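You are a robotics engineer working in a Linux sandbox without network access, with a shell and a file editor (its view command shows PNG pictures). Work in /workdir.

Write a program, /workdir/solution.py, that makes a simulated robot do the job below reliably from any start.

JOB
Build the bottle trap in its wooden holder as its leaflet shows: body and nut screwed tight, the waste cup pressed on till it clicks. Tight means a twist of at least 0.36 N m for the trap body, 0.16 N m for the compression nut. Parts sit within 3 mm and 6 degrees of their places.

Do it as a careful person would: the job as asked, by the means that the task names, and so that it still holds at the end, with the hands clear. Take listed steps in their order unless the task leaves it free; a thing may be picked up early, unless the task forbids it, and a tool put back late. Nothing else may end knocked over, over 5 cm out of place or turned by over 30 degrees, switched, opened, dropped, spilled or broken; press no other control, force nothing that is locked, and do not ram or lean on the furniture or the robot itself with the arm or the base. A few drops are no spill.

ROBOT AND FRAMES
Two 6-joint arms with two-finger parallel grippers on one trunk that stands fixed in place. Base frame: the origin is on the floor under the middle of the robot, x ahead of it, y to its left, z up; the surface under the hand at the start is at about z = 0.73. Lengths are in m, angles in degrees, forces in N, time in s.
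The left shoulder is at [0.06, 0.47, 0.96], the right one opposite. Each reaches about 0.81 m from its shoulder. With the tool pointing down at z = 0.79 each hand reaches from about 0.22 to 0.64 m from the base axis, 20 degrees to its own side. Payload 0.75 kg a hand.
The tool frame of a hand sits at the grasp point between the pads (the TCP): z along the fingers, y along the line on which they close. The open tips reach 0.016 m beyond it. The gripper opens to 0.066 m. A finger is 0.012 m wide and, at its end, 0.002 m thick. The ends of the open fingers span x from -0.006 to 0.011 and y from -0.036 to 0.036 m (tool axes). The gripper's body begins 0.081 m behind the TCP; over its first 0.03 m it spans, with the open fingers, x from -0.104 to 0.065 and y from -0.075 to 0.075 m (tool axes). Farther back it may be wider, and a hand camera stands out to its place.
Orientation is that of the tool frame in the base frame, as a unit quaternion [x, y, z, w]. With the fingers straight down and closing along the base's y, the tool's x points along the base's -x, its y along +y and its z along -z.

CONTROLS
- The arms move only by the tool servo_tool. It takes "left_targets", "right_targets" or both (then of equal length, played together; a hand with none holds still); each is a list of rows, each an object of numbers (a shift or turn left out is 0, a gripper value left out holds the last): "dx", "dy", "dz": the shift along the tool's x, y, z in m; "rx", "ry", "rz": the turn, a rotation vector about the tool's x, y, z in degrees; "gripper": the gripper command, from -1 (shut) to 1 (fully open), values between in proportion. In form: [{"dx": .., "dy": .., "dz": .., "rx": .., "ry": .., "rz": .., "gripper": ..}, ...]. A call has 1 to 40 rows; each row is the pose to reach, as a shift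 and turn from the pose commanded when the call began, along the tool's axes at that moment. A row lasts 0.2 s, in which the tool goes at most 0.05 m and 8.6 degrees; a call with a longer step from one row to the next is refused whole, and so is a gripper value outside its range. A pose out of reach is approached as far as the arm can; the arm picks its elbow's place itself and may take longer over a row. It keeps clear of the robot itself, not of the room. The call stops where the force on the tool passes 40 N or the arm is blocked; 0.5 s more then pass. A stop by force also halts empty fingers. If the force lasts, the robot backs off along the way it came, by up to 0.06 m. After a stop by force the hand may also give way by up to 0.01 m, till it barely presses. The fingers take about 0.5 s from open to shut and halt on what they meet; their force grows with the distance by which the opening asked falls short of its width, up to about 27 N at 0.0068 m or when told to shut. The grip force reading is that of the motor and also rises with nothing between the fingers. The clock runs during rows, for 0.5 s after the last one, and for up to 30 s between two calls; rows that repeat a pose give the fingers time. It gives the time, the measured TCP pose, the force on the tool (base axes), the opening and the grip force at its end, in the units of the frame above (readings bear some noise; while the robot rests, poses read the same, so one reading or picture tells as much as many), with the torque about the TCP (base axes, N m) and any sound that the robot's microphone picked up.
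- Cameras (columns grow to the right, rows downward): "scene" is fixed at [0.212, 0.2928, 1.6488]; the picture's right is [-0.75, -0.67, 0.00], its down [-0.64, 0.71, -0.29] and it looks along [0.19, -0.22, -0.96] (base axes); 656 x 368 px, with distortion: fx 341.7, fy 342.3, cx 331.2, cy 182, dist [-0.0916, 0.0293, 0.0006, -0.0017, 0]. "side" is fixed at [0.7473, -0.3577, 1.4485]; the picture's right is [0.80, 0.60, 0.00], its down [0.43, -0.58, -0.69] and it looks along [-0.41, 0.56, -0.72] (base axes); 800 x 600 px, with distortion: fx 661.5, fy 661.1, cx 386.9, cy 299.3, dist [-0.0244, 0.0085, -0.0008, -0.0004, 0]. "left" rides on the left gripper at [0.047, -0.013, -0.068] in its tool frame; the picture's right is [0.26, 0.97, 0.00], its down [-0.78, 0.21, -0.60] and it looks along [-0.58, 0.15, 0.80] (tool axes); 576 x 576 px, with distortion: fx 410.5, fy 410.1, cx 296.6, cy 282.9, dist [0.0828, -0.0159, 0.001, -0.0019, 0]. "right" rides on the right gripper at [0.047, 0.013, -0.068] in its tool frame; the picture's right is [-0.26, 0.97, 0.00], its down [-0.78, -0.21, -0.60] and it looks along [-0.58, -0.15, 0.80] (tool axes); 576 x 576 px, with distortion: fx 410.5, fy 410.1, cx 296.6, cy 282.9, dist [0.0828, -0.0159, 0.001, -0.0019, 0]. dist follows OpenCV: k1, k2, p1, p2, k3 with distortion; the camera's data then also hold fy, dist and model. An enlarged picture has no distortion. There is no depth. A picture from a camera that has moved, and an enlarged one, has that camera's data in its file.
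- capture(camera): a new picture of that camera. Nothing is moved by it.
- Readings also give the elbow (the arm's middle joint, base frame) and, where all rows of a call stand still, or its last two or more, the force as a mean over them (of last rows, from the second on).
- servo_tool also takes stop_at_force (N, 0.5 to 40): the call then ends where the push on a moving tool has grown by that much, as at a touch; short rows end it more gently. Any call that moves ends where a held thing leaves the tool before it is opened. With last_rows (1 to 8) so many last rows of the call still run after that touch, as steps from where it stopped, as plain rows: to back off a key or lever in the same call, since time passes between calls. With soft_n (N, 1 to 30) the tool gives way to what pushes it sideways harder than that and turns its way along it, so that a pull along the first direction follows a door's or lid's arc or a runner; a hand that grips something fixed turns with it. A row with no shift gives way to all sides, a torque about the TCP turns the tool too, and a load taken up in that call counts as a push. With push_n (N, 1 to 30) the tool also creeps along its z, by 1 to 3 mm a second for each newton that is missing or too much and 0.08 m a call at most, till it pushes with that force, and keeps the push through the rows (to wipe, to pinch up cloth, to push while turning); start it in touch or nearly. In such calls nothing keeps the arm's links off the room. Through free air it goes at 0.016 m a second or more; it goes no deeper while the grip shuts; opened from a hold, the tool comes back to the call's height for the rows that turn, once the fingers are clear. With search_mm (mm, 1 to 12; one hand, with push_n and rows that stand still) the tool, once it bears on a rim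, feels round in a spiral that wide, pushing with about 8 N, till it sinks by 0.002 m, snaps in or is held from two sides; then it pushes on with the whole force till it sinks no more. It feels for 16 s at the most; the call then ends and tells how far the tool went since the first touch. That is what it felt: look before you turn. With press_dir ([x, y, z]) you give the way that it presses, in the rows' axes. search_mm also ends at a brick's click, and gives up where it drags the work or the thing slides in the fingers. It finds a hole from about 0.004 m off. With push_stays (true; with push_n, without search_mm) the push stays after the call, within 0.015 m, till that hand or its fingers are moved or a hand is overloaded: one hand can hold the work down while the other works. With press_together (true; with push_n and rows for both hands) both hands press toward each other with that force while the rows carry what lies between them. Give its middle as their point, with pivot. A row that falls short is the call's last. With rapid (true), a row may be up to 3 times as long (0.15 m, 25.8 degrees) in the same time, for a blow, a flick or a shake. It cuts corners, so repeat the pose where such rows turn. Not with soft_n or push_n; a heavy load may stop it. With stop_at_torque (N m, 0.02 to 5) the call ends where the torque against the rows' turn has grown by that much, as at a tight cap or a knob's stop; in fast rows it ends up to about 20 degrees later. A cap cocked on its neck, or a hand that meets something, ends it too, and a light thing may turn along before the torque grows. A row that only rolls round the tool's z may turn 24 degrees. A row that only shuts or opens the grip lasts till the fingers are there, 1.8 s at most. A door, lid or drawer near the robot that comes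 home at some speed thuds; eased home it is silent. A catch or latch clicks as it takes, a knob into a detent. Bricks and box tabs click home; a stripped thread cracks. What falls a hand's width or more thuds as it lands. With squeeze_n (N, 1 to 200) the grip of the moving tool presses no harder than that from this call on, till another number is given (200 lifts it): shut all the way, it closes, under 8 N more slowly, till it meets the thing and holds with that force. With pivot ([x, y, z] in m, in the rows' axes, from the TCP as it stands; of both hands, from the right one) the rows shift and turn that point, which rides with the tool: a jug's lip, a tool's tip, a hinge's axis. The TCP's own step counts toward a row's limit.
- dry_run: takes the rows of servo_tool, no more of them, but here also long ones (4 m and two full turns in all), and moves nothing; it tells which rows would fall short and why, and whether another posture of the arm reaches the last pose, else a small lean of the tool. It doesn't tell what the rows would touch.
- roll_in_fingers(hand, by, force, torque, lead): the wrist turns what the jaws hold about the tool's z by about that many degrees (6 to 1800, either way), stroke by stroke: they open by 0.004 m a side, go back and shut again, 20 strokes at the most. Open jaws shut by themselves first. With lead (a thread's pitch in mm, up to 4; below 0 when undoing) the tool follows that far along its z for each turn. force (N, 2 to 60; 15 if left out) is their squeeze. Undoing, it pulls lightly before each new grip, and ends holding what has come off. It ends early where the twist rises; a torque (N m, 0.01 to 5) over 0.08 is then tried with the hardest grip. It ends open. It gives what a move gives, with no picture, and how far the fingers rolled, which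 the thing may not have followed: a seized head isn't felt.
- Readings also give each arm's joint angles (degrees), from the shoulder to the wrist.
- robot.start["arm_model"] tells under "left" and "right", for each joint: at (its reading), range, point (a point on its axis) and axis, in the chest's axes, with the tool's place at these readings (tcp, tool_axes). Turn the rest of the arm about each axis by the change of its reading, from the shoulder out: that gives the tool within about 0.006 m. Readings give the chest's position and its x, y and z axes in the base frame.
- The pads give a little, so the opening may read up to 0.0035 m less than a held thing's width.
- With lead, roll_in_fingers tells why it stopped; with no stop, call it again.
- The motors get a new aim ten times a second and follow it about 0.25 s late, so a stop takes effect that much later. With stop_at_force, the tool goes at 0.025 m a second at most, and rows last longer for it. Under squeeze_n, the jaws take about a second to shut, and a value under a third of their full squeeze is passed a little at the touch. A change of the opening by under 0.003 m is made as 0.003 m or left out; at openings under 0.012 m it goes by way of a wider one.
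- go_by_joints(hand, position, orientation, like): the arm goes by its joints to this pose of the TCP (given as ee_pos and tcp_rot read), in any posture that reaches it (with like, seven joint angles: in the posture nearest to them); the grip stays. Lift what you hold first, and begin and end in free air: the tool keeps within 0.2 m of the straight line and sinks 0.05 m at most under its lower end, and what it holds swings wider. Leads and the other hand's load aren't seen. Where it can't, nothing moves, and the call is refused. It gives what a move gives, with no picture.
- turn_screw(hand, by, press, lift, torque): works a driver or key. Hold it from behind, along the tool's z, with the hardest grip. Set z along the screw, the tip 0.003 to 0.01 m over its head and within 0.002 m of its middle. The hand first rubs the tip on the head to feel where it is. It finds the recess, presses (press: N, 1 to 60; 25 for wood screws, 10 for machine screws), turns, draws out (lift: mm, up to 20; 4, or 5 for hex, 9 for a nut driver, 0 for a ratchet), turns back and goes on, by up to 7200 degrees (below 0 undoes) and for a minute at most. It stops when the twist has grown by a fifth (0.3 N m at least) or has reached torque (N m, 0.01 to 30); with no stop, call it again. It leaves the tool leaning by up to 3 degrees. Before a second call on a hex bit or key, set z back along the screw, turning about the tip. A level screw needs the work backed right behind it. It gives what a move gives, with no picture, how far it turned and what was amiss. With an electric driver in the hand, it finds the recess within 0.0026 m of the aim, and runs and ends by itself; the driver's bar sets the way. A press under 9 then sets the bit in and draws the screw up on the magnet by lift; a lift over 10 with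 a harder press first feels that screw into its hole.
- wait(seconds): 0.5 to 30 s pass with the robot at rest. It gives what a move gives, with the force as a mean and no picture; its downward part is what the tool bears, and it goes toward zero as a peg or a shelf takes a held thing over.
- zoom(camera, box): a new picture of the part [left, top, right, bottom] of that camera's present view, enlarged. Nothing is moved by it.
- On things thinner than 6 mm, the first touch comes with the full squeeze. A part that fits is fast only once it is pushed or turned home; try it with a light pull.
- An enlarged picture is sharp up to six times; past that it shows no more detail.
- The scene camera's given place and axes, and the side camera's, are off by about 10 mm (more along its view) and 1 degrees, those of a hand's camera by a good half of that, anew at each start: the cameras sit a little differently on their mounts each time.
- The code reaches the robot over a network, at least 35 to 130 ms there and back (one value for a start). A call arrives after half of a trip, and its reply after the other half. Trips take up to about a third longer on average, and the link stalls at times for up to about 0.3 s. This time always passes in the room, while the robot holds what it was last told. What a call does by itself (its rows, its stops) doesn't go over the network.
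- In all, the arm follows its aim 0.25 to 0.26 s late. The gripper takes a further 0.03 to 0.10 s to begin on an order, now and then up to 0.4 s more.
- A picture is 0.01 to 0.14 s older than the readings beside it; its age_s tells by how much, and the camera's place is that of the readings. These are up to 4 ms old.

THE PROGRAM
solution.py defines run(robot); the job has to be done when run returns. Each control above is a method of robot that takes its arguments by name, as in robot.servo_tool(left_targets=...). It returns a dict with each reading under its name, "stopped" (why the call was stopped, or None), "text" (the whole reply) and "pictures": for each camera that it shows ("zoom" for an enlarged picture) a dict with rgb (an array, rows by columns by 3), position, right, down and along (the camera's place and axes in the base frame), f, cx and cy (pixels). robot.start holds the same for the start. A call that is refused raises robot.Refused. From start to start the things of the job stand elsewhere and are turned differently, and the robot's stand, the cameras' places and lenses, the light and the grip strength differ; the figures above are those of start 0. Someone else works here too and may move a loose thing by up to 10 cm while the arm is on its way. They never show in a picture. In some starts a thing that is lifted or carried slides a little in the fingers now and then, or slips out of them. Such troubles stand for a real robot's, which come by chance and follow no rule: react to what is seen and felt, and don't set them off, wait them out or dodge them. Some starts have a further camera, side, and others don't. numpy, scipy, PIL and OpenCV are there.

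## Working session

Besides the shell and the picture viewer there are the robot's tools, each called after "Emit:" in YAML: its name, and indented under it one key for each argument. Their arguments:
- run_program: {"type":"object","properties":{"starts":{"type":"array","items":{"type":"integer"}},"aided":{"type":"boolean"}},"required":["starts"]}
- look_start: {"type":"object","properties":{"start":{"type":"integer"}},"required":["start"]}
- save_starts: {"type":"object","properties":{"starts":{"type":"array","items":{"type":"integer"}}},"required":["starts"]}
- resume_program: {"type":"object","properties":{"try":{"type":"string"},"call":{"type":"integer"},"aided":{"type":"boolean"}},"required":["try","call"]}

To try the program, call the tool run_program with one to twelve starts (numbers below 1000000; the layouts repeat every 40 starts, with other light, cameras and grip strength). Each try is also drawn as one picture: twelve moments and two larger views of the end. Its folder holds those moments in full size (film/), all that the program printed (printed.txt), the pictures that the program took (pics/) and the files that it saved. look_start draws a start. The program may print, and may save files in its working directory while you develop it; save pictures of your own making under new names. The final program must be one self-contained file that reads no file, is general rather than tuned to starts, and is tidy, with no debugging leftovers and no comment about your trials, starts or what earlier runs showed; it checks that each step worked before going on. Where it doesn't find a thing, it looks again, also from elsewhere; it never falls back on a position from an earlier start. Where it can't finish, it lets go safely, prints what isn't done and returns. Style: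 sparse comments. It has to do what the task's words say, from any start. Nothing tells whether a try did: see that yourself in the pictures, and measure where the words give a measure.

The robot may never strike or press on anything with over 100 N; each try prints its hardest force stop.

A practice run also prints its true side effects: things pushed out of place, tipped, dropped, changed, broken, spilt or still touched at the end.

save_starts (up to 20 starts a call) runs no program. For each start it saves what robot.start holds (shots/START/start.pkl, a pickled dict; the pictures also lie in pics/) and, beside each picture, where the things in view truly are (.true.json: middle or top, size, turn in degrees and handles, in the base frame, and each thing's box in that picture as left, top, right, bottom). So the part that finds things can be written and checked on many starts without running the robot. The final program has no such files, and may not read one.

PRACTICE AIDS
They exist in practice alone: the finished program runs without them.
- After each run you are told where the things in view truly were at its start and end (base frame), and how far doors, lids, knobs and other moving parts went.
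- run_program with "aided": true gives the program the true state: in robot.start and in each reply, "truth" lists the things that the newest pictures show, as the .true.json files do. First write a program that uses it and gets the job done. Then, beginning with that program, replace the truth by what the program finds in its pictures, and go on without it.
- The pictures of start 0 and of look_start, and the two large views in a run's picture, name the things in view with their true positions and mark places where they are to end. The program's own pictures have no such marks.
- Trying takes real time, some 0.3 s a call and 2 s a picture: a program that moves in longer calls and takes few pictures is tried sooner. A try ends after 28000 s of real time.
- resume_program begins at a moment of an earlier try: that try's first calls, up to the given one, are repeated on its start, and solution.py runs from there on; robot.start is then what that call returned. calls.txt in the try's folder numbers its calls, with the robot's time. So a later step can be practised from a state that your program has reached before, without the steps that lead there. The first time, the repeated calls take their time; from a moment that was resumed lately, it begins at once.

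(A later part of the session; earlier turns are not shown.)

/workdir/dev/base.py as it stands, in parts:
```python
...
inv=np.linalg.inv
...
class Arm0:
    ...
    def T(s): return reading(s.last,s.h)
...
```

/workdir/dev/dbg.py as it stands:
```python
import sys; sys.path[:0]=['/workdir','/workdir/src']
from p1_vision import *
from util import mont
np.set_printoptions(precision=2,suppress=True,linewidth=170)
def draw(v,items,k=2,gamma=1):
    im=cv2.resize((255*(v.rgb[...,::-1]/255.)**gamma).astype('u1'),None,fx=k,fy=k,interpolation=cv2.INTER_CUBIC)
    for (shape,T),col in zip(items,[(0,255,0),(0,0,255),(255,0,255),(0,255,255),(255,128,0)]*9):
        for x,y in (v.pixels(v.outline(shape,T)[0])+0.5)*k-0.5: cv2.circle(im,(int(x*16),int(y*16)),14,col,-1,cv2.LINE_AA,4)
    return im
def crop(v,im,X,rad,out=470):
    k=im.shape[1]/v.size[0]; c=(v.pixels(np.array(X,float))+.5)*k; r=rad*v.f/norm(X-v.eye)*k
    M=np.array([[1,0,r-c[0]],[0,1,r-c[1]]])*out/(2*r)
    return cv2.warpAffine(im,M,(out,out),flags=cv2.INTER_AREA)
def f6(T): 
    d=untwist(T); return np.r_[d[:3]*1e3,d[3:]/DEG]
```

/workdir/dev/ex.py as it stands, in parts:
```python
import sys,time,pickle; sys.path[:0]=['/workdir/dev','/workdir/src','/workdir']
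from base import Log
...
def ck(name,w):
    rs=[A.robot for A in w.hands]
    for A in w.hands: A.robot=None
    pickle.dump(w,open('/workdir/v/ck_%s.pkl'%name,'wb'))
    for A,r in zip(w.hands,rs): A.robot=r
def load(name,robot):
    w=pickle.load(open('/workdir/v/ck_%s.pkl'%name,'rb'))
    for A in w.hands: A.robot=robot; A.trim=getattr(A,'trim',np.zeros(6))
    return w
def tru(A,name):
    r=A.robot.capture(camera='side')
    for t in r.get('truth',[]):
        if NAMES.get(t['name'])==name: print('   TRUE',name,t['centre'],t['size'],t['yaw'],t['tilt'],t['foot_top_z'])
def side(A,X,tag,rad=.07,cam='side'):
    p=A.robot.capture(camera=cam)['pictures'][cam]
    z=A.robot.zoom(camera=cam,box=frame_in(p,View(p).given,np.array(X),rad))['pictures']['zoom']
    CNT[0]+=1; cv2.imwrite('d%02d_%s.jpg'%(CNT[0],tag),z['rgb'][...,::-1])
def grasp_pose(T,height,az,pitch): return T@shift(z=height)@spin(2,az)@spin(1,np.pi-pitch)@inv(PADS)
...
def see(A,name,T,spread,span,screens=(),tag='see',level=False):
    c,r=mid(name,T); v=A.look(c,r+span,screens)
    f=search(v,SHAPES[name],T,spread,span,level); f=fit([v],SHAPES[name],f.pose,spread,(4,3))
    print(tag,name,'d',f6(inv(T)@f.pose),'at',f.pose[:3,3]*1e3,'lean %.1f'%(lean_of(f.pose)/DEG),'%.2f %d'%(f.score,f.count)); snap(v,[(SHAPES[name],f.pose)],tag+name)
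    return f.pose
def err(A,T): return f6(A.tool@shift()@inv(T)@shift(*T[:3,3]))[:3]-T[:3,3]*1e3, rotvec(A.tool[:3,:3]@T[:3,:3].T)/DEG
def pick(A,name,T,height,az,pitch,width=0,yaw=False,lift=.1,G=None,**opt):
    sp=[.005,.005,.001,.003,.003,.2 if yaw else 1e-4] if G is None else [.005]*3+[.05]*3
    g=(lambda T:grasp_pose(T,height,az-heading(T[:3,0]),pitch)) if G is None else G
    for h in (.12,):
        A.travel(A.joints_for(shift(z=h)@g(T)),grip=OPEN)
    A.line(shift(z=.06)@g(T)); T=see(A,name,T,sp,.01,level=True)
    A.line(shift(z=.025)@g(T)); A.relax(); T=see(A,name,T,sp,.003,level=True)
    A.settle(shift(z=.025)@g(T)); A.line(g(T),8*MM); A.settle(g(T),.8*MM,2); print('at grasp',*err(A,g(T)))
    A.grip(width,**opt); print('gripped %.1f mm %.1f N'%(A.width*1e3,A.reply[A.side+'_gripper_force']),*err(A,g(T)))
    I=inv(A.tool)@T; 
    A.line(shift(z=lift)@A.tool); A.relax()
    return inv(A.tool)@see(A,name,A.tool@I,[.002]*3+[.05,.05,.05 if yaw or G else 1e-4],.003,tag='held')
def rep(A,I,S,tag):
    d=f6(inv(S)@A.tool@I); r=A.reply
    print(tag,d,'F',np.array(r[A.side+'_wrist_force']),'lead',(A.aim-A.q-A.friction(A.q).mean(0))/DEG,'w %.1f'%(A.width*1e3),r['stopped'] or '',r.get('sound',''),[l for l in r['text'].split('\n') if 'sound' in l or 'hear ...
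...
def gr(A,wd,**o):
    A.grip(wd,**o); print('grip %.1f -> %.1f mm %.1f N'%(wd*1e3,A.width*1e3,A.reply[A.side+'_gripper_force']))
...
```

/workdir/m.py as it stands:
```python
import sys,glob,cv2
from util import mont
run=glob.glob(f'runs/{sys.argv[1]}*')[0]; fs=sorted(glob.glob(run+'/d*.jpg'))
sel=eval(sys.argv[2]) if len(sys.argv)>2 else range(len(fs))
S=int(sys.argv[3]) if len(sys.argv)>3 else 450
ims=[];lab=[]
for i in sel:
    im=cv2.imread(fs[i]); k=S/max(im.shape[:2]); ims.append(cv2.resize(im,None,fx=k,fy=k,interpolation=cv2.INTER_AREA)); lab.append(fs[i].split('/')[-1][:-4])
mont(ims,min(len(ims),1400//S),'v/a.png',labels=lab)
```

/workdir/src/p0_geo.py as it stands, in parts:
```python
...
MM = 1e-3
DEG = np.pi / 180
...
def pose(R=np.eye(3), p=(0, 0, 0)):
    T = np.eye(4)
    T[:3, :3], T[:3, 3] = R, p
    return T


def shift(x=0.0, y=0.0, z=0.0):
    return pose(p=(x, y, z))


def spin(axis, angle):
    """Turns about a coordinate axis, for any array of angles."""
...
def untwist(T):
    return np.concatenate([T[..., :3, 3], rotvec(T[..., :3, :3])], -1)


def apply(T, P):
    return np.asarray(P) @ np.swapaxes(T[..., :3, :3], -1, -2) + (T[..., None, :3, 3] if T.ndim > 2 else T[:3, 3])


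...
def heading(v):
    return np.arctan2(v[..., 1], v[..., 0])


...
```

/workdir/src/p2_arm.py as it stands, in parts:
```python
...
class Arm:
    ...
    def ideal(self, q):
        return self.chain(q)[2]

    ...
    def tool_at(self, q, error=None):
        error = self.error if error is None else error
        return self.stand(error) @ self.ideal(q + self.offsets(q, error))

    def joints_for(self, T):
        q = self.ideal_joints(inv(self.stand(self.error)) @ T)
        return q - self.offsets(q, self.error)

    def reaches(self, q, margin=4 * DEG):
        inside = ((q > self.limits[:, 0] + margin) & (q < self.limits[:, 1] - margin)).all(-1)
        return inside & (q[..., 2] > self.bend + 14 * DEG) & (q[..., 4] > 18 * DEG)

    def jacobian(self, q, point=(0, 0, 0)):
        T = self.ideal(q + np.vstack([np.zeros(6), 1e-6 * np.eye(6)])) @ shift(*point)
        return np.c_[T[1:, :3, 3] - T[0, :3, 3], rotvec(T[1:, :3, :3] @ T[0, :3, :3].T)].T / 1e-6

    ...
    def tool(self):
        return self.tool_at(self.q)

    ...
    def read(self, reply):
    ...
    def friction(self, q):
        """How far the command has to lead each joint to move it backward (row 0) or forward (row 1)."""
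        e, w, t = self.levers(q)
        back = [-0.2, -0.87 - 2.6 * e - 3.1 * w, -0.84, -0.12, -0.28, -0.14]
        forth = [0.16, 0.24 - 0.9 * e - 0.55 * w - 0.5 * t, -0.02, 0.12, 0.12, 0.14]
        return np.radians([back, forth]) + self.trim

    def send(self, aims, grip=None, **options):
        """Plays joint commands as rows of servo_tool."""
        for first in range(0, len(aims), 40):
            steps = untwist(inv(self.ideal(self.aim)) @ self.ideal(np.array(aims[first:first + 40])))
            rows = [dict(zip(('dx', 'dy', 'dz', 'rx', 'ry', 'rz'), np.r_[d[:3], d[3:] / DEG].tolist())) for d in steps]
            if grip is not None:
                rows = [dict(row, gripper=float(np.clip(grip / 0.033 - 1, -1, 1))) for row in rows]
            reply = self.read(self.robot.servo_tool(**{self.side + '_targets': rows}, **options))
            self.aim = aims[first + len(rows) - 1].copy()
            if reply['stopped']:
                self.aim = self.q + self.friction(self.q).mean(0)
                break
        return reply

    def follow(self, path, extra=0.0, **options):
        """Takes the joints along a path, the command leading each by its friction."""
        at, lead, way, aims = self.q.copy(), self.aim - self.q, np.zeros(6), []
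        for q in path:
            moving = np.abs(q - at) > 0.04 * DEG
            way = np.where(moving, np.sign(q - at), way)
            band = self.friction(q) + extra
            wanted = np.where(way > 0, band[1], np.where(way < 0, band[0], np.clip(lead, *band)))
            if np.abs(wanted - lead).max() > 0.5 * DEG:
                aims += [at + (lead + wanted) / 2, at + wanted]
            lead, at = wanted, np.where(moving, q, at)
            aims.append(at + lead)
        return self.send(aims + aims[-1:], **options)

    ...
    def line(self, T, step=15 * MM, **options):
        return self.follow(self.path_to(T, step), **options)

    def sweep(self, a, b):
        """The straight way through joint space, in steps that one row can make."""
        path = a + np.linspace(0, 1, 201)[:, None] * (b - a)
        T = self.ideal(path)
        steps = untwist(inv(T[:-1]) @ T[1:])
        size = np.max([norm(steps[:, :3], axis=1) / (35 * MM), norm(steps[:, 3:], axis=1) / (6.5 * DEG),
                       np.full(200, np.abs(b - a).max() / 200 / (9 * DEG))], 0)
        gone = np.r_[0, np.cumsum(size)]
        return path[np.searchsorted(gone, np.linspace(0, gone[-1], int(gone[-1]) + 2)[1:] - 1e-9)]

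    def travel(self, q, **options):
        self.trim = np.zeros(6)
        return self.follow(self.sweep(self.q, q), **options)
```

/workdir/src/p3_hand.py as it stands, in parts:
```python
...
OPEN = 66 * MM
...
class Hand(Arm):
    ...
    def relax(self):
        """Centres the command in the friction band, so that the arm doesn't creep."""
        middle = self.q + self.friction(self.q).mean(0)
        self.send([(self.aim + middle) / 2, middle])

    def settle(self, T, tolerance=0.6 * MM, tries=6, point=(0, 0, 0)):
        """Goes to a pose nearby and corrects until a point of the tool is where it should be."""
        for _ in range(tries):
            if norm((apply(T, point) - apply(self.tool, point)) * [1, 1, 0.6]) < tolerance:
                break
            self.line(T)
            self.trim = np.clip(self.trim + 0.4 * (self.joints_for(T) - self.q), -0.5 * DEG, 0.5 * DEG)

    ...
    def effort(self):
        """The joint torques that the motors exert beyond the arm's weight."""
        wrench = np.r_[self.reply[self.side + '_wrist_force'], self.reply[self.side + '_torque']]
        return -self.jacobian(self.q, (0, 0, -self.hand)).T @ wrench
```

View /workdir/v/a.png

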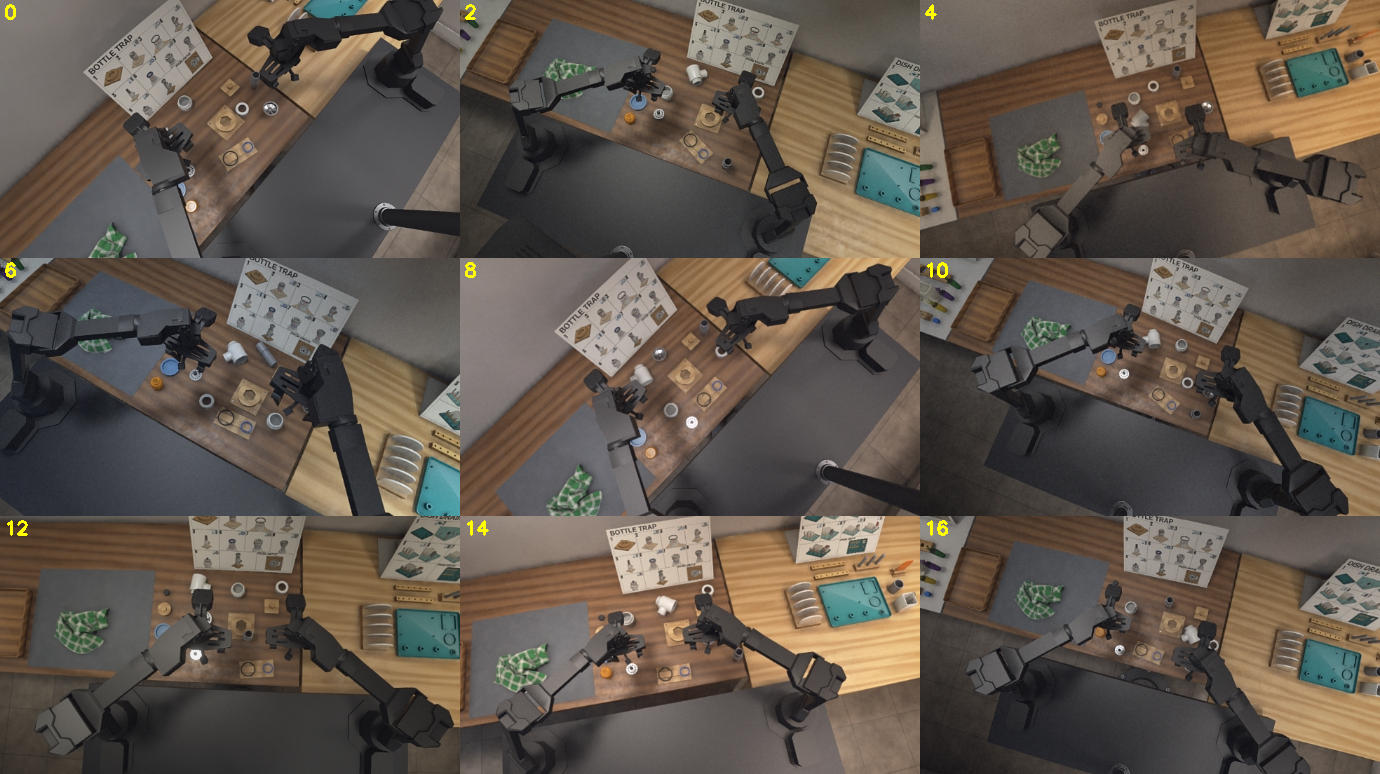

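```bash
cd /workdir; cat > solution.py <<'E'
import sys; sys.path[:0]=['/workdir/dev','/workdir/src']
from ex import *
def run(robot):
    w=load('c',robot); A=w.hands[0]; H=w.H; B=w.B
    A.line(shift(z=.1)@A.tool,grip=OPEN)
    Rb=(spin(2,165*DEG)@spin(1,13*DEG)@spin(0,np.pi/2))[:3,:3]; T=pose(Rb,np.array([.555,.308,.756])-Rb@[.0115,0,.04])
    g=lambda T:grasp_pose(T,.0735,heading(T[2,:3]),-55*DEG)
    print(A.joints_for(g(T))/DEG)
    sp=[.005]*3+[.05,.05,.05]
    A.travel(A.joints_for(shift(z=.13)@g(T)))
    A.line(g(T)@shift(z=-.06)); T=see(A,'body',T,sp,.01,level=True)
    A.line(g(T)@shift(z=-.03)); A.relax(); T=see(A,'body',T,sp,.003,level=True); print('axis',T[:3,2],T[:3,0])
    A.settle(g(T)@shift(z=-.025)); A.line(g(T),8*MM); A.settle(g(T),.8*MM,2); A.relax(); print('at grasp',*err(A,g(T)))
    gr(A,0); I=inv(A.tool)@T
    A.line(shift(z=.14)@A.tool); A.relax()
    I=inv(A.tool)@see(A,'body',A.tool@I,[.002]*3+[.05]*3,.003,tag='held')
    S0=shift(*B[:2,3],.738+.0478); best=None
    for yaw in np.arange(0,360,10)*DEG:
        q=A.joints_for(np.array([shift(z=z)@S0@spin(2,yaw)@inv(I) for z in (0,.07)]))
        if A.reaches(q).all() and q[:,4].min()>30*DEG:
            c=np.abs(q[1]-A.q).sum(); 
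            if best is None or c<best[0]: best=(c,yaw,q[1])
    print(best[1]/DEG,best[2]/DEG,A.q/DEG); S=S0@spin(2,best[1])
    print('path z',A.tool_at(A.sweep(A.q,best[2]))[:,2,3].min())
    A.travel(best[2]); A.line(shift(z=.024)@S@inv(I)); A.relax()
    I=inv(A.tool)@see(A,'body',A.tool@I,[.002]*3+[.05]*3,.003,tag='held')
    see(A,'holder',H,[.003]*3+[.02]*3,.003,[(SHAPES['body'],A.tool@I),(SHAPES['bowl'],B)])
    A.settle(shift(z=.017)@S@inv(I),point=I[:3,3]); rep(A,I,S,'above')
    for z in (13,11,9,7,5,3):
        A.line(shift(z=z*MM)@S@inv(I),2*MM); d=rep(A,I,S,'z %d'%z)
        if d[2]>z+3: break
    see(A,'body',A.tool@I,[.002]*3+[.05]*3,.003,tag='held')
    side(A,H[:3,3]+.08*UP,'in',.06); A.relax(); T=A.tool@I; gr(A,OPEN); A.line(A.tool@shift(z=-.03))
    w.T=see(A,'body',T,[.002]*3+[.05]*3,.003); tru(A,'body'); side(A,H[:3,3]+.08*UP,'in',.06)
    ck('d',w)
E
```

```text
(no output)
```

Emit:
resume_program:
  try: "022_start0"
  call: 102
  aided: true

```text
start 0: the program ran to its end; ended at 192 s after 48 calls; force stops 0; side effects: none; picture: runs/024_start0/film.png
truly, at the start (base frame, m): trap bowl middle [0.604, 0.145, 0.76], turned -52.0 degrees; bowl seal middle [0.323, 0.187, 0.746], turned -105.0 degrees; inlet tube middle [0.454, -0.108, 0.782], turned 43.0 degrees; tube seal middle [0.302, 0.109, 0.747], turned -105.0 degrees; basket strainer middle [0.411, 0.327, 0.744], turned 158.0 degrees; trap body middle [0.558, 0.31, 0.756], turned 165.0 degrees; compression nut middle [0.421, 0.006, 0.742], turned 73.0 degrees; waste cup middle [0.334, -0.065, 0.749], turned 102.0 degrees; soap tank middle [0.31, 0.41, 0.753], turned -90.0 degrees; drip dish middle [0.395, 0.41, 0.738], turned -90.0 degrees; bristle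 head middle [0.49, 0.41, 0.749], turned -90.0 degrees; tube stand middle [0.525, -0.035, 0.747], turned -90.0 degrees; tank cap middle [0.565, 0.41, 0.739], turned -90.0 degrees; seal rest middle [0.314, 0.153, 0.737], turned -15.0 degrees
truly, at the end (base frame, m): trap bowl middle [0.435, 0.09, 0.768], turned -90.0 degrees; bowl seal middle [0.436, 0.09, 0.784], turned -65.0 degrees; inlet tube middle [0.454, -0.108, 0.782], turned 43.0 degrees; tube seal middle [0.302, 0.109, 0.747], turned -105.0 degrees; basket strainer middle [0.411, 0.327, 0.744], turned 158.0 degrees; trap body middle [0.43, 0.1, 0.831], turned 121.0 degrees; compression nut middle [0.421, 0.006, 0.742], turned 73.0 degrees; waste cup middle [0.334, -0.065, 0.749], turned 102.0 degrees; seal rest middle [0.314, 0.153, 0.737], turned -15.0 degrees; tube stand middle [0.525, -0.035, 0.747], turned -90.0 degrees; plate divider middle [0.375, -0.48, 0.778], turned -90.0 degrees; plate divider middle [0.415, -0.48, 0.778], turned -90.0 degrees; plate divider middle [0.455, -0.48, 0.778], turned -90.0 degrees; plate divider middle [0.495, -0.48, 0.778], turned -90.0 degrees; divider block middle [0.455, -0.48, 0.741], turned -90.0 degrees; plate divider middle [0.535, -0.48, 0.778], turned -90.0 degrees
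[   1.44   56.12   62.15   35.93   73.73 -118.84]
see body d [ 1.17  0.09 -0.61  0.73 -0.46  1.38] at [554.19 266.18 758.41] lean 90.6 0.63 531
see body d [-0.41 -0.18 -0.14 -0.03  0.09 -0.19] at [554.57 265.93 758.32] lean 90.6 0.64 554
axis [ 0.27  0.96 -0.01] [-0.94  0.26 -0.2 ]
at grasp [ 0.22  1.35 -0.22] [-0.05  0.13 -0.13]
grip 0.0 -> 39.8 mm 27.5 N
held body d [ 0.17  0.42 -0.07  0.23 -0.55 -0.5 ] at [555.05 267.02 897.44] lean 90.4 0.65 374
119.99999999999999 [ 63.93  47.04  56.4  -51.75  94.5  -70.1 ] [   1.19   44.72   56.49   34.49   88.37 -109.57]
path z 0.8681687228772523
held body d [ 0.25 -0.    0.35 -0.11 -0.15  0.18] at [430.45  86.49 807.89] lean 0.6 0.67 375
see holder d [-1.54 -1.18 -1.89 -0.14  0.19  0.16] at [430.46  85.82 728.11] lean 0.2 0.81 217
above [-1.05  0.18 18.54  0.07  0.38  0.16] F [-0.6  1.2 -6.5] lead [ 0.04 -1.29 -0.32  0.06 -0.22  0.05] w 39.8   []
z 13 [-0.03  0.48 14.28  0.03  0.02  0.25] F [-0.1 -0.9  2.8] lead [-0.    1.32  0.78 -0.21 -0.58  0.23] w 39.8   []
z 11 [ 0.34  0.22 11.76 -0.02 -0.06  0.3 ] F [ 0.6 -1.3  3.9] lead [ 0.01  1.24  0.78 -0.22 -0.62  0.2 ] w 39.8   []
z 9 [-0.11  0.21 10.13 -0.03  0.06  0.27] F [-0.9 -0.1  4.5] lead [ 0.    1.3   0.76 -0.19 -0.56  0.15] w 39.8   []
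z 7 [ 0.02  0.03  7.59 -0.07 -0.04  0.25] F [-1.6  0.6  3.3] lead [ 0.01  1.2   0.81 -0.16 -0.57  0.2 ] w 39.8   []
z 5 [-0.36 -0.34  4.56 -0.13  0.05 -0.16] F [  2.7 -11.    3.8] lead [-0.01  1.16  0.26  0.1  -0.02  0.03] w 39.8   []
z 3 [-0.44 -0.41  4.67 -0.21  0.03  0.09] F [-9.2 19.9  3.8] lead [-0.01  1.32 -0.11  0.28 -0.1   0.22] w 39.8   []
held body d [-0.    1.2   0.01  0.89 -0.01 -0.09] at [431.58  86.87 790.48] lean 0.7 0.62 373
grip 66.0 -> 65.9 mm 0.0 N
see body d [-0.25  1.97 -0.44  0.68 -0.23  0.03] at [431.18  86.09 790.09] lean 0.5 0.62 556
   TRUE body [0.43, 0.1, 0.831] [0.081, 0.058, 0.08] 121.0 0 [0.791, 0.871]
```

```bash
cd /workdir; python3 m.py 024 "range(9)"; tail -1 runs/024*/calls.txt
```

```text
150 191.9 s zoom
```

View /workdir/v/a.png

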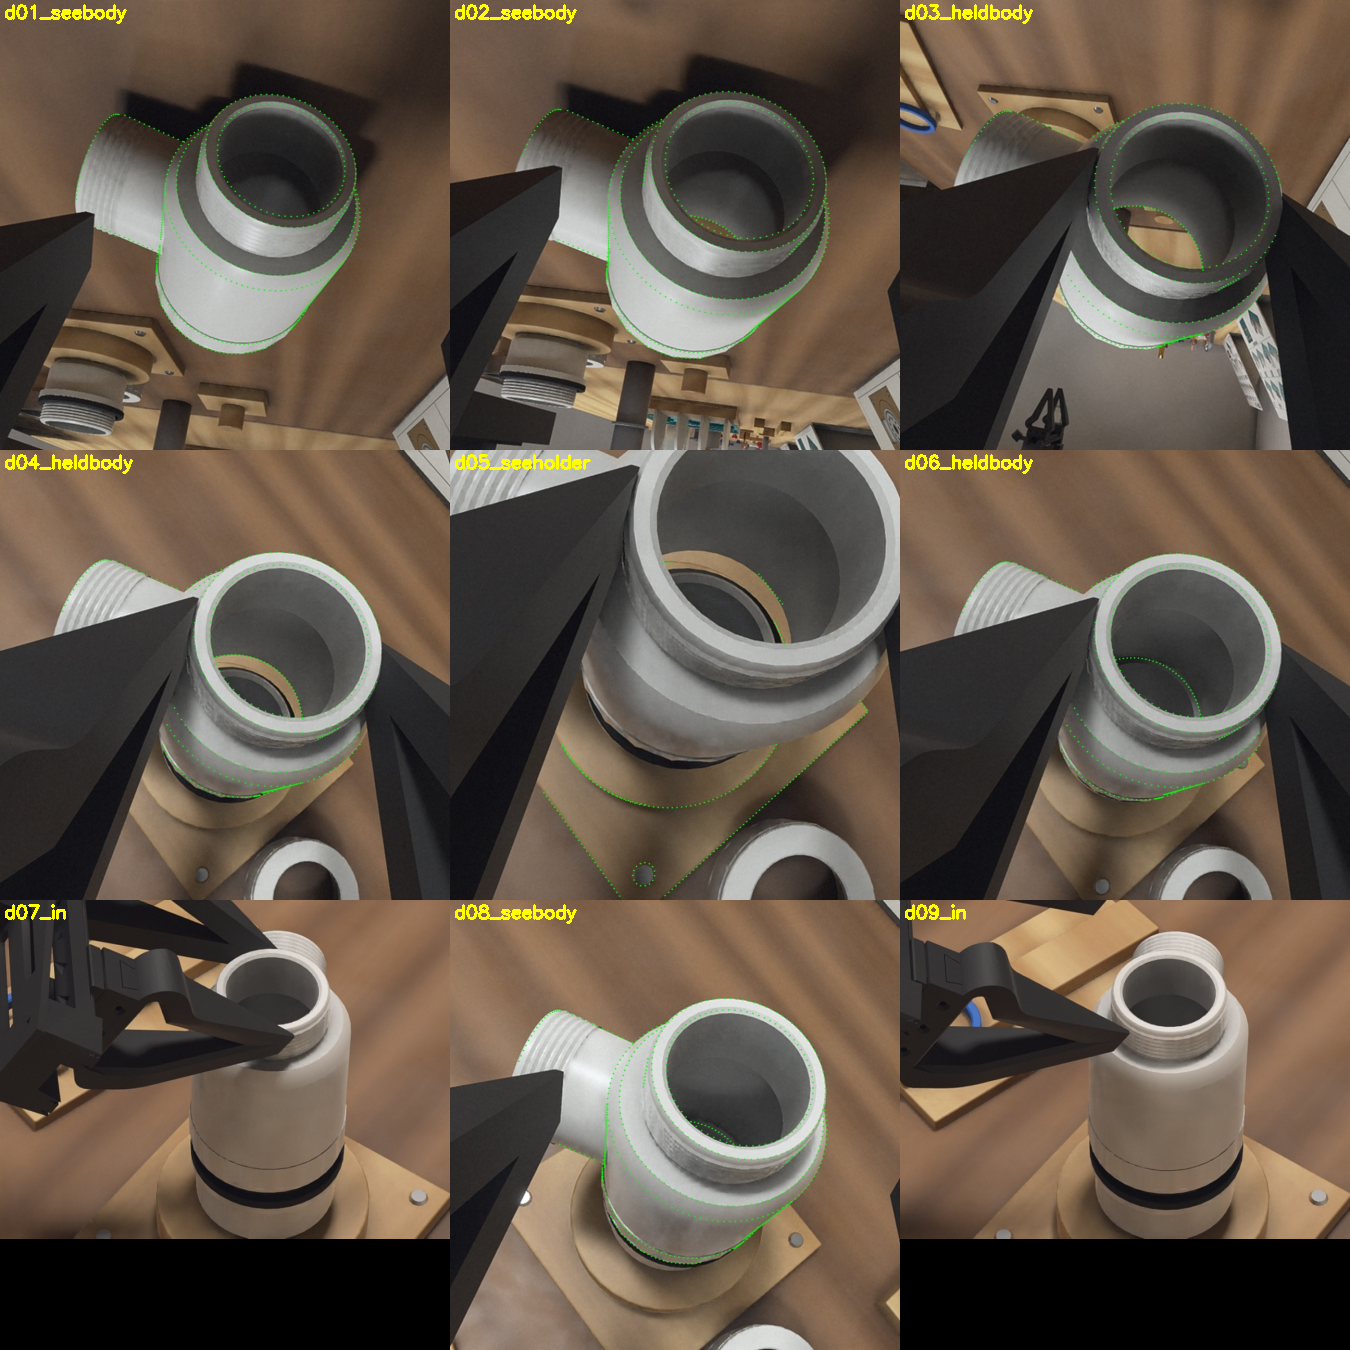

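```bash
cd /workdir; cat >> dev/ex.py <<'E'
def tz(A,p):
    """torque about the vertical through p, from joint efforts"""
    e=A.effort(); J=A.jacobian(A.q,apply(inv(A.tool),p)); return np.linalg.solve(J.T,e)
def txt(A):
    known=('time_s','left','right','chest')
    return [l for l in A.reply['text'].split('\n') if not l.startswith(known)]
E
cat > solution.py <<'E'
import sys; sys.path[:0]=['/workdir/dev','/workdir/src']
from ex import *
def run(robot):
    w=load('d',robot); A=w.hands[0]; H=w.H; T=w.T
    A.line(shift(z=.04)@A.tool)
    to=heading(H[:3,3]-A.shoulder)
    C=shift(*H[:2,3],T[2,3]); g=lambda a:grasp_pose(C,.072,to+a,0)
    A.travel(A.joints_for(shift(z=.04)@g(60*DEG)))
    T=see(A,'body',T,[.002]*3+[.02,.02,.05],.003); 
    for k in range(12):
        C=shift(*apply(T,[0,0,.072])-[0,0,.072]); print(C[:3,3])
        A.settle(g(60*DEG),1*MM); A.relax(); gr(A,0); z0=A.tool[2,3]
        for a0 in range(60,-60,-24):
            path=A.joints_for(np.array([shift(z=-.001-(60-a0)/360*.002)@g(a*DEG) for a in (a0-8,a0-16,a0-24)]))
            A.follow(path); G=g((a0-24)*DEG); e=err(A,G); W_=tz(A,apply(C,[0,0,.072]))
            print('  ',a0-24,*e,'F',W_[:3],'Tz %.2f'%W_[5],'eff5 %.2f'%A.effort()[5],txt(A))
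            if abs(A.effort()[5])>.3: break
        done=abs(A.effort()[5])>.3
        A.relax(); gr(A,.054)
        T=see(A,'body',T@spin(2,(a0-84)*DEG),[.002]*3+[.02,.02,.2],.003); tru(A,'body')
        if done: break
        A.follow(A.joints_for(np.array([g(a*DEG) for a in range(-52,61,8)])))
    w.T=T; w.C=C; w.a=a0-24; ck('e',w)
E
```

```text
(no output)
```

Emit:
resume_program:
  try: "024_start0"
  call: 150
  aided: true

```text
start 0: the program crashed; ended at 354 s after 108 calls; force stops 0; side effects: bt body is still touched; picture: runs/025_start0/film.png
truly, at the start (base frame, m): trap bowl middle [0.604, 0.145, 0.76], turned -52.0 degrees; bowl seal middle [0.323, 0.187, 0.746], turned -105.0 degrees; inlet tube middle [0.454, -0.108, 0.782], turned 43.0 degrees; tube seal middle [0.302, 0.109, 0.747], turned -105.0 degrees; basket strainer middle [0.411, 0.327, 0.744], turned 158.0 degrees; trap body middle [0.558, 0.31, 0.756], turned 165.0 degrees; compression nut middle [0.421, 0.006, 0.742], turned 73.0 degrees; waste cup middle [0.334, -0.065, 0.749], turned 102.0 degrees; soap tank middle [0.31, 0.41, 0.753], turned -90.0 degrees; drip dish middle [0.395, 0.41, 0.738], turned -90.0 degrees; bristle head middle [0.49, 0.41, 0.749], turned -90.0 degrees; tube stand middle [0.525, -0.035, 0.747], turned -90.0 degrees; tank cap middle [0.565, 0.41, 0.739], turned -90.0 degrees; seal rest middle [0.314, 0.153, 0.737], turned -15.0 degrees
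truly, at the end (base frame, m): trap bowl middle [0.435, 0.09, 0.768], turned -94.0 degrees; bowl seal middle [0.436, 0.09, 0.784], turned -69.0 degrees; inlet tube middle [0.454, -0.108, 0.782], turned 43.0 degrees; tube seal middle [0.302, 0.109, 0.747], turned -105.0 degrees; basket strainer middle [0.411, 0.327, 0.744], turned 158.0 degrees; trap body middle [0.443, 0.082, 0.826], turned -45.0 degrees; compression nut middle [0.421, 0.006, 0.742], turned 73.0 degrees; waste cup middle [0.334, -0.065, 0.749], turned 102.0 degrees; seal rest middle [0.314, 0.153, 0.737], turned -15.0 degrees; tube stand middle [0.525, -0.035, 0.747], turned -90.0 degrees; plate divider middle [0.375, -0.48, 0.778], turned -90.0 degrees; plate divider middle [0.415, -0.48, 0.778], turned -90.0 degrees; plate divider middle [0.455, -0.48, 0.778], turned -90.0 degrees; plate divider middle [0.495, -0.48, 0.778], turned -90.0 degrees; divider block middle [0.455, -0.48, 0.741], turned -90.0 degrees; plate divider middle [0.535, -0.48, 0.778], turned -90.0 degrees

   12 [-0.04 -0.5  -0.36] [-0.08 -0.04  0.52] F [ 0.3 -1.  -4.8] Tz -0.10 eff5 -0.11 []
   -12 [-0.02 -0.69 -0.74] [-0.12 -0.09  0.37] F [ -4.7   4.8 -10.1] Tz -0.11 eff5 -0.12 []
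   -36 [-0.7  -0.36 -0.58] [-0.26 -0.22  0.35] F [-11.5  11.9   3.3] Tz -0.09 eff5 -0.07 []
   -60 [-0.81 -0.6  -0.78] [-0.2  -0.1   0.37] F [-14.8  15.5  -0.5] Tz -0.16 eff5 -0.12 []
grip 54.0 -> 53.8 mm 0.1 N
see body d [ 0.65 -0.27 -0.57 -0.18 -0.48  0.8 ] at [432.28  87.8  787.4 ] lean 1.1 0.57 419
   TRUE body [0.429, 0.1, 0.827] [0.081, 0.058, 0.08] 122.0 0 [0.787, 0.867]
[0.43 0.09 0.79]
grip 0.0 -> 39.8 mm 27.1 N
   36 [-0.01  0.18 -1.98] [-0.05  0.21  0.26] F [ 15.  -15.   -0.4] Tz -0.21 eff5 -0.11 []
   12 [-0.67 -0.05 -1.82] [0.05 0.05 0.07] F [ 14.7 -14.   -0.1] Tz -0.11 eff5 -0.07 []
   -12 [-0.76 -0.15 -2.16] [0.12 0.09 0.25] F [ 13.4 -15.4  -0.3] Tz -0.10 eff5 -0.10 []
   -36 [-0.94 -0.66 -1.94] [-0.12  0.01  0.17] F [-12.8  13.2   2.9] Tz -0.08 eff5 -0.06 []
   -60 [-0.78 -0.25 -1.76] [-0.03  0.16  0.18] F [-11.7  12.4   2.5] Tz -0.13 eff5 -0.10 []
grip 54.0 -> 53.8 mm 0.0 N
see body d [ 0.36 -0.84 -0.6  -0.47 -0.33  0.06] at [432.67  86.98 786.79] lean 0.6 0.55 506
   TRUE body [0.447, 0.09, 0.826] [0.081, 0.058, 0.08] 2.0 0 [0.786, 0.866]
[0.43 0.09 0.79]
grip 0.0 -> 39.8 mm 27.0 N
   36 [ 0.32  1.07 -2.53] [0.29 0.23 0.38] F [  9.4 -11.1   0.5] Tz -0.21 eff5 -0.14 []
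   12 [ 0.34  1.19 -2.65] [ 0.11 -0.    0.73] F [ 12.8 -13.7   0.7] Tz -0.20 eff5 -0.14 []
Traceback (most recent call last):
  File "solution.py", line 15, in run
    A.follow(path); G=g((a0-24)*DEG); e=err(A,G); W_=tz(A,apply(C,[0,0,.072]))
    ~~~~~~~~^^^^^^
  File "/workdir/src/p2_arm.py", line 158, in follow
    return self.send(aims + aims[-1:], **options)
           ~~~~~~~~~^^^^^^^^^^^^^^^^^^^^^^^^^^^^^
  File "/workdir/src/p2_arm.py", line 139, in send
    reply = self.read(self.robot.servo_tool(**{self.side + '_targets': rows}, **options))
                      ~~~~~~~~~~~~~~~~~~~~~^^^^^^^^^^^^^^^^^^^^^^^^^^^^^^^^^^^^^^^^^^^^^
Refused: row 3 steps farther than a row can; nothing moved
```

```bash
cd /workdir; cut -c1-150 runs/025*/printed.txt | head -60; tail -1 runs/025*/calls.txt
```

```text
see body d [ 0.48 -2.23  1.99 -0.84  0.29 -0.1 ] at [432.88  87.63 792.07] lean 0.4 0.55 564
[0.43 0.09 0.79]
grip 0.0 -> 39.8 mm 27.1 N
   36 [-0.17 -0.8  -0.36] [-0.28 -0.06  0.44] F [ 13.3 -12.7   0.2] Tz -0.15 eff5 -0.08 []
   12 [-0.6  -0.84 -0.4 ] [-0.33 -0.06  0.29] F [ 5.8 -5.1 -1.9] Tz -0.13 eff5 -0.12 []
   -12 [-0.85 -0.83 -0.68] [-0.23  0.03  0.13] F [ 14.9 -15.2   0.4] Tz -0.11 eff5 -0.10 []
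   -36 [-1.12 -0.45 -0.5 ] [-0.22  0.08  0.14] F [-14.4  15.    0.3] Tz -0.08 eff5 -0.06 []
   -60 [-1.15 -0.4  -0.58] [-0.26  0.05 -0.02] F [-12.   13.4   1.8] Tz -0.14 eff5 -0.11 []
grip 54.0 -> 53.4 mm 0.0 N
see body d [-0.21 -0.38 -1.23  0.52  0.37  0.73] at [432.68  87.25 790.83] lean 0.6 0.56 510
   TRUE body [0.447, 0.09, 0.83] [0.081, 0.058, 0.08] 1.0 0 [0.79, 0.87]
[0.43 0.09 0.79]
grip 0.0 -> 39.8 mm 27.1 N
   36 [0.08 0.24 0.02] [-0.2  -0.22 -0.03] F [ 2.8 -4.8 -4.6] Tz -0.07 eff5 -0.05 []
   12 [-0.25 -0.21  0.15] [-0.17 -0.15 -0.08] F [ 13.1 -13.2   0.8] Tz -0.11 eff5 -0.07 []
   -12 [-0.55 -0.56 -0.4 ] [-0.21 -0.02  0.46] F [ 4.7 -5.4 -2.8] Tz -0.12 eff5 -0.12 []
   -36 [-1.03 -0.3  -0.14] [-0.31 -0.03 -0.06] F [-10.8  12.    1.7] Tz -0.10 eff5 -0.09 []
   -60 [-1.32 -0.4  -0.45] [-0.16  0.06  0.16] F [-11.2  11.9   2.1] Tz -0.11 eff5 -0.08 []
grip 54.0 -> 53.4 mm 0.0 N
see body d [ 0.28 -0.13 -1.04 -0.24 -0.08 -0.48] at [432.43  87.09 789.79] lean 0.7 0.56 521
   TRUE body [0.429, 0.08, 0.83] [0.081, 0.058, 0.08] -119.0 0 [0.79, 0.87]
[0.43 0.09 0.79]
grip 0.0 -> 39.8 mm 27.3 N
   36 [-0.18 -0.81 -0.84] [-0.05 -0.03  0.08] F [ 0.9 -1.5 -4.6] Tz -0.15 eff5 -0.14 []
   12 [-0.81 -0.56 -0.88] [-0.2   0.07  0.47] F [ 5.8 -6.4 -1.1] Tz -0.16 eff5 -0.14 []
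   -12 [-1.03 -0.64 -0.85] [-0.16  0.13  0.28] F [ 6.2 -6.3 -2.3] Tz -0.16 eff5 -0.16 []
   -36 [-1.37 -0.36 -0.93] [-0.03  0.25  0.1 ] F [-10.4  10.6   4.5] Tz -0.10 eff5 -0.09 []
   -60 [-1.88 -0.09 -0.99] [0.01 0.22 0.14] F [-5.6  5.7  4.8] Tz -0.09 eff5 -0.07 []
grip 54.0 -> 53.8 mm 0.1 N
see body d [ 0.09  0.04 -0.29  0.02 -0.08  1.55] at [432.35  87.15 789.51] lean 0.8 0.59 418
   TRUE body [0.429, 0.1, 0.829] [0.081, 0.058, 0.08] 122.0 0 [0.789, 0.869]
[0.43 0.09 0.79]
grip 0.0 -> 39.8 mm 26.5 N
   36 [-0.3  -0.49  0.42] [0.04 0.08 0.47] F [ 14.3 -15.3  -1.3] Tz -0.17 eff5 -0.10 []
   12 [ 0.13 -0.98  0.55] [-0.21 -0.01  0.38] F [ 4.2 -4.3 -4.3] Tz -0.06 eff5 -0.05 []
   -12 [-0.38 -1.17  0.21] [-0.23  0.04  0.79] F [ -4.8   4.1 -11.7] Tz -0.07 eff5 -0.08 []
   -36 [-1.35 -1.35  0.54] [-0.34  0.03  0.49] F [-13.   13.6   0.3] Tz -0.12 eff5 -0.09 []
   -60 [-1.29 -0.58  0.21] [-0.23  0.15  0.67] F [-8.6  7.9  1.8] Tz -0.17 eff5 -0.16 []
grip 54.0 -> 53.8 mm 0.1 N
see body d [ 0.42 -0.1  -0.69 -0.14 -0.31  0.42] at [432.77  87.07 788.81] lean 0.6 0.57 516
   TRUE body [0.447, 0.09, 0.828] [0.081, 0.058, 0.08] 2.0 0 [0.788, 0.868]
[0.43 0.09 0.79]
grip 0.0 -> 39.8 mm 27.2 N
   36 [-0.24  0.47  0.27] [-0.05  0.05  0.05] F [ 13.  -14.   -0.4] Tz -0.10 eff5 -0.02 []
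   12 [ 0.62 -0.88  0.3 ] [0.01 0.04 0.47] F [ 10.4 -10.4  -0.5] Tz -0.13 eff5 -0.10 []
   -12 [-0.1  -0.39  0.2 ] [-0.16  0.02  0.3 ] F [-13.9  14.1   3. ] Tz -0.08 eff5 -0.10 []
   -36 [-0.56 -1.15 -0.02] [-0.21 -0.01  0.18] F [-14.4  14.6   1.3] Tz -0.14 eff5 -0.13 []
   -60 [-0.88 -0.43 -0.36] [-0.16 -0.    0.29] F [-15.8  16.2  -0.6] Tz -0.15 eff5 -0.12 []
grip 54.0 -> 53.8 mm 0.0 N
see body d [ 0.16 -0.35 -0.85 -0.19 -0.23 -1.04] at [432.39  87.1  787.96] lean 0.6 0.58 519
   TRUE body [0.43, 0.08, 0.828] [0.081, 0.058, 0.08] -118.0 0 [0.788, 0.868]
[0.43 0.09 0.79]
grip 0.0 -> 39.8 mm 27.0 N
   36 [ 0.4   0.21 -0.26] [-0.28  0.02  0.28] F [ 11.3 -12.   -1.9] Tz -0.14 eff5 -0.06 []
   12 [-0.04 -0.5  -0.36] [-0.08 -0.04  0.52] F [ 0.3 -1.  -4.8] Tz -0.10 eff5 -0.11 []
   -12 [-0.02 -0.69 -0.74] [-0.12 -0.09  0.37] F [ -4.7   4.8 -10.1] Tz -0.11 eff5 -0.12 []
   -36 [-0.7  -0.36 -0.58] [-0.26 -0.22  0.35] F [-11.5  11.9   3.3] Tz -0.09 eff5 -0.07 []
   -60 [-0.81 -0.6  -0.78] [-0.2  -0.1   0.37] F [-14.8  15.5  -0.5] Tz -0.16 eff5 -0.12 []
grip 54.0 -> 53.8 mm 0.1 N
see body d [ 0.65 -0.27 -0.57 -0.18 -0.48  0.8 ] at [432.28  87.8  787.4 ] lean 1.1 0.57 419
257 354.3 s servo_tool
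```

```bash
cd /workdir; python3 - <<'E'
s=open('/workdir/src/p2_arm.py').read()
a=s.index("    def send("); b=s.index("    def follow(")
s=s[:a]+'''    def row_size(self, path):
        """How many rows each step of a joint path is worth."""
        T = self.ideal(path)
        steps = untwist(inv(T[:-1]) @ T[1:])
        return np.maximum(norm(steps[:, :3], axis=1) / (45 * MM), norm(steps[:, 3:], axis=1) / (8.2 * DEG))

    def send(self, aims, grip=None, **options):
        """Plays joint commands as rows of servo_tool."""
        aims = np.vstack([self.aim, aims])
        aims = np.vstack([np.linspace(a, b, int(size) + 2)[1:]
                          for a, b, size in zip(aims, aims[1:], self.row_size(aims))])
        for first in range(0, len(aims), 40):
            steps = untwist(inv(self.ideal(self.aim)) @ self.ideal(aims[first:first + 40]))
            rows = [dict(zip(('dx', 'dy', 'dz', 'rx', 'ry', 'rz'), np.r_[d[:3], d[3:] / DEG].tolist())) for d in steps]
            if grip is not None:
                rows = [dict(row, gripper=float(np.clip(grip / 0.033 - 1, -1, 1))) for row in rows]
            reply = self.read(self.robot.servo_tool(**{self.side + '_targets': rows}, **options))
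            self.aim = aims[first + len(rows) - 1].copy()
            if reply['stopped']:
                self.aim = self.q + self.friction(self.q).mean(0)
                break
        return reply

'''+s[b:]
a=s.index("        T = self.ideal(path)\n        steps = untwist(inv(T[:-1]) @ T[1:])\n        size"); b=s.index("        return path[np.searchsorted")
s=s[:a]+'''        gone = np.r_[0, np.cumsum(np.maximum(1.25 * self.row_size(path), np.abs(b - a).max() / 200 / (9 * DEG)))]
'''+s[b:]
open('/workdir/src/p2_arm.py','w').write(s)
E
cat > solution.py <<'E'
import sys; sys.path[:0]=['/workdir/dev','/workdir/src']
from ex import *
def run(robot):
    w=load('d',robot); A=w.hands[0]; H=w.H; T=w.T
    A.line(shift(z=.04)@A.tool)
    to=heading(H[:3,3]-A.shoulder)
    C=shift(*H[:2,3],T[2,3]+.0015); g=lambda a:grasp_pose(C,.072,to+a,0)@shift(x=.002)
    A.travel(A.joints_for(shift(z=.04)@g(140*DEG)))
    for k in range(3):
        A.settle(g(140*DEG),1*MM); A.relax(); gr(A,0)
        A.follow(A.joints_for(np.array([shift(z=-.001-(140-a)/360*.002)@g(a*DEG) for a in range(133,-141,-7)])))
        print(*err(A,g(-140*DEG)),A.effort()[5])
        A.relax(); gr(A,.054); C=shift(z=-.00155)@C
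        A.follow(A.joints_for(np.array([g(a*DEG) for a in range(-133,141,7)])))
    A.settle(g(140*DEG),1*MM); A.relax(); gr(A,0); tru(A,'body'); w.C=C; w.to=to
    ck('e',w); print('ck')
    for a in range(134,-60,-6):
        A.follow(A.joints_for(np.array([shift(z=-.001)@g(a*DEG)])))
        print(140-a,*err(A,g(a*DEG)),'eff5 %.2f'%A.effort()[5],txt(A),A.width)
        if a%30==20: tru(A,'body')
E
```

```text
(no output)
```

Emit:
resume_program:
  try: "024_start0"
  call: 150
  aided: true

```text
start 0: the program ran to its end; ended at 328 s after 69 calls; force stops 0; side effects: bt body is still touched; picture: runs/026_start0/film.png
truly, at the start (base frame, m): trap bowl middle [0.604, 0.145, 0.76], turned -52.0 degrees; bowl seal middle [0.323, 0.187, 0.746], turned -105.0 degrees; inlet tube middle [0.454, -0.108, 0.782], turned 43.0 degrees; tube seal middle [0.302, 0.109, 0.747], turned -105.0 degrees; basket strainer middle [0.411, 0.327, 0.744], turned 158.0 degrees; trap body middle [0.558, 0.31, 0.756], turned 165.0 degrees; compression nut middle [0.421, 0.006, 0.742], turned 73.0 degrees; waste cup middle [0.334, -0.065, 0.749], turned 102.0 degrees; soap tank middle [0.31, 0.41, 0.753], turned -90.0 degrees; drip dish middle [0.395, 0.41, 0.738], turned -90.0 degrees; bristle head middle [0.49, 0.41, 0.749], turned -90.0 degrees; tube stand middle [0.525, -0.035, 0.747], turned -90.0 degrees; tank cap middle [0.565, 0.41, 0.739], turned -90.0 degrees; seal rest middle [0.314, 0.153, 0.737], turned -15.0 degrees
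truly, at the end (base frame, m): trap bowl middle [0.436, 0.085, 0.772], turned -91.0 degrees; bowl seal middle [0.437, 0.081, 0.788], turned -65.0 degrees; inlet tube middle [0.454, -0.108, 0.782], turned 43.0 degrees; tube seal middle [0.302, 0.109, 0.747], turned -105.0 degrees; basket strainer middle [0.411, 0.327, 0.744], turned 158.0 degrees; trap body middle [0.443, 0.061, 0.826], turned -71.0 degrees; compression nut middle [0.421, 0.006, 0.742], turned 73.0 degrees; waste cup middle [0.334, -0.065, 0.749], turned 102.0 degrees; seal rest middle [0.314, 0.153, 0.737], turned -15.0 degrees; tube stand middle [0.525, -0.035, 0.747], turned -90.0 degrees; plate divider middle [0.375, -0.48, 0.778], turned -90.0 degrees; plate divider middle [0.415, -0.48, 0.778], turned -90.0 degrees; plate divider middle [0.455, -0.48, 0.778], turned -90.0 degrees; plate divider middle [0.495, -0.48, 0.778], turned -90.0 degrees; divider block middle [0.455, -0.48, 0.741], turned -90.0 degrees; plate divider middle [0.535, -0.48, 0.778], turned -90.0 degrees
 0.35] eff5 -0.12 [] 0.0406
24 [ 0.81 -0.58  0.86] [-0.03  0.05  0.17] eff5 -0.11 [] 0.0406
30 [ 0.67 -0.41  0.92] [-0.02  0.02  0.28] eff5 -0.13 [] 0.0406
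   TRUE body [0.445, 0.084, 0.826] [0.081, 0.058, 0.08] -27.0 0 [0.786, 0.867]
36 [ 0.43 -0.31  0.83] [-0.08 -0.07  0.16] eff5 -0.07 [] 0.0406
42 [ 0.32 -0.12  0.48] [-0.25 -0.16  0.28] eff5 -0.06 [] 0.0406
48 [ 0.43 -0.21  0.65] [-0.16 -0.1   0.02] eff5 -0.09 [] 0.0406
54 [ 0.42 -0.2   0.6 ] [-0.21 -0.09  0.25] eff5 -0.11 [] 0.0406
60 [ 0.48 -0.24  0.31] [-0.14 -0.07  0.18] eff5 -0.07 [] 0.0406
   TRUE body [0.441, 0.08, 0.826] [0.081, 0.058, 0.08] -58.0 0 [0.786, 0.866]
66 [ 0.53 -0.31  0.3 ] [-0.09 -0.09  0.56] eff5 -0.20 [] 0.0406
72 [ 0.83 -0.27  0.08] [-0.09 -0.11  1.23] eff5 -0.38 [] 0.0406
78 [ 0.81 -0.34 -0.2 ] [-0.17 -0.11  1.16] eff5 -0.42 [] 0.0406
84 [ 0.33 -0.33 -0.14] [-0.21 -0.05  0.95] eff5 -0.32 [] 0.0402
90 [ 0.32 -0.14 -0.17] [-0.17 -0.03  1.87] eff5 -0.51 [] 0.0398
   TRUE body [0.439, 0.079, 0.826] [0.081, 0.058, 0.08] -70.0 0 [0.786, 0.866]
96 [ 0.54 -0.11 -0.11] [-0.23 -0.06  2.59] eff5 -0.72 [] 0.0394
102 [ 0.18 -0.17 -0.16] [-0.28  0.04  3.  ] eff5 -0.79 [] 0.0398
108 [-0.58 -0.04 -0.19] [-0.13  0.15  2.43] eff5 -0.72 [] 0.0406
114 [-0.33 -0.67  0.44] [-0.05  0.14  1.35] eff5 -0.37 [] 0.0398
120 [-0.22 -0.21  0.47] [0.15 0.03 1.64] eff5 -0.50 [] 0.0394
   TRUE body [0.442, 0.077, 0.826] [0.081, 0.058, 0.08] -75.0 3 [0.784, 0.869]
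126 [ 0.25 -0.1   0.4 ] [-0.06  0.07  1.65] eff5 -0.36 [] 0.0398
132 [0.37 0.04 0.08] [-0.05  0.04  2.24] eff5 -0.61 [] 0.0398
138 [ 0.07  0.95 -1.05] [0.08 0.14 1.06] eff5 -0.35 [] 0.0394
144 [ 1.2   1.18 -0.5 ] [ 0.08 -0.12  1.19] eff5 -0.33 [] 0.0382
150 [1.22 0.68 0.07] [ 0.01 -0.01  2.27] eff5 -0.52 [] 0.0378
   TRUE body [0.443, 0.073, 0.826] [0.081, 0.058, 0.08] -74.0 5 [0.782, 0.871]
156 [2.31 0.98 0.69] [-0.16 -0.36 -0.14] eff5 -0.02 [] 0.0347
162 [1.91 1.54 0.88] [-0.1  -0.33  0.86] eff5 -0.21 [] 0.0335
168 [1.07 0.2  3.02] [-0.22 -0.05  0.11] eff5 -0.04 ['stopped in row 4 (left hand): the held thing left the tool; the commanded pose is now the measured one'] 0.0
174 [1.43 0.02 2.81] [-0.11 -0.53  0.46] eff5 -0.14 [] 0.0
180 [ 0.93 -0.19  2.78] [-0.26 -0.34  0.27] eff5 0.00 [] 0.0
   TRUE body [0.445, 0.061, 0.826] [0.081, 0.058, 0.08] -71.0 14 [0.777, 0.874]
186 [ 0.92 -0.5   2.52] [-0.24 -0.36  0.56] eff5 -0.11 [] 0.0
192 [ 1.01 -0.52  2.57] [-0.27 -0.42  0.55] eff5 -0.08 [] 0.0
198 [ 0.91 -0.28  2.47] [-0.18 -0.35  0.21] eff5 -0.11 [] 0.0
```

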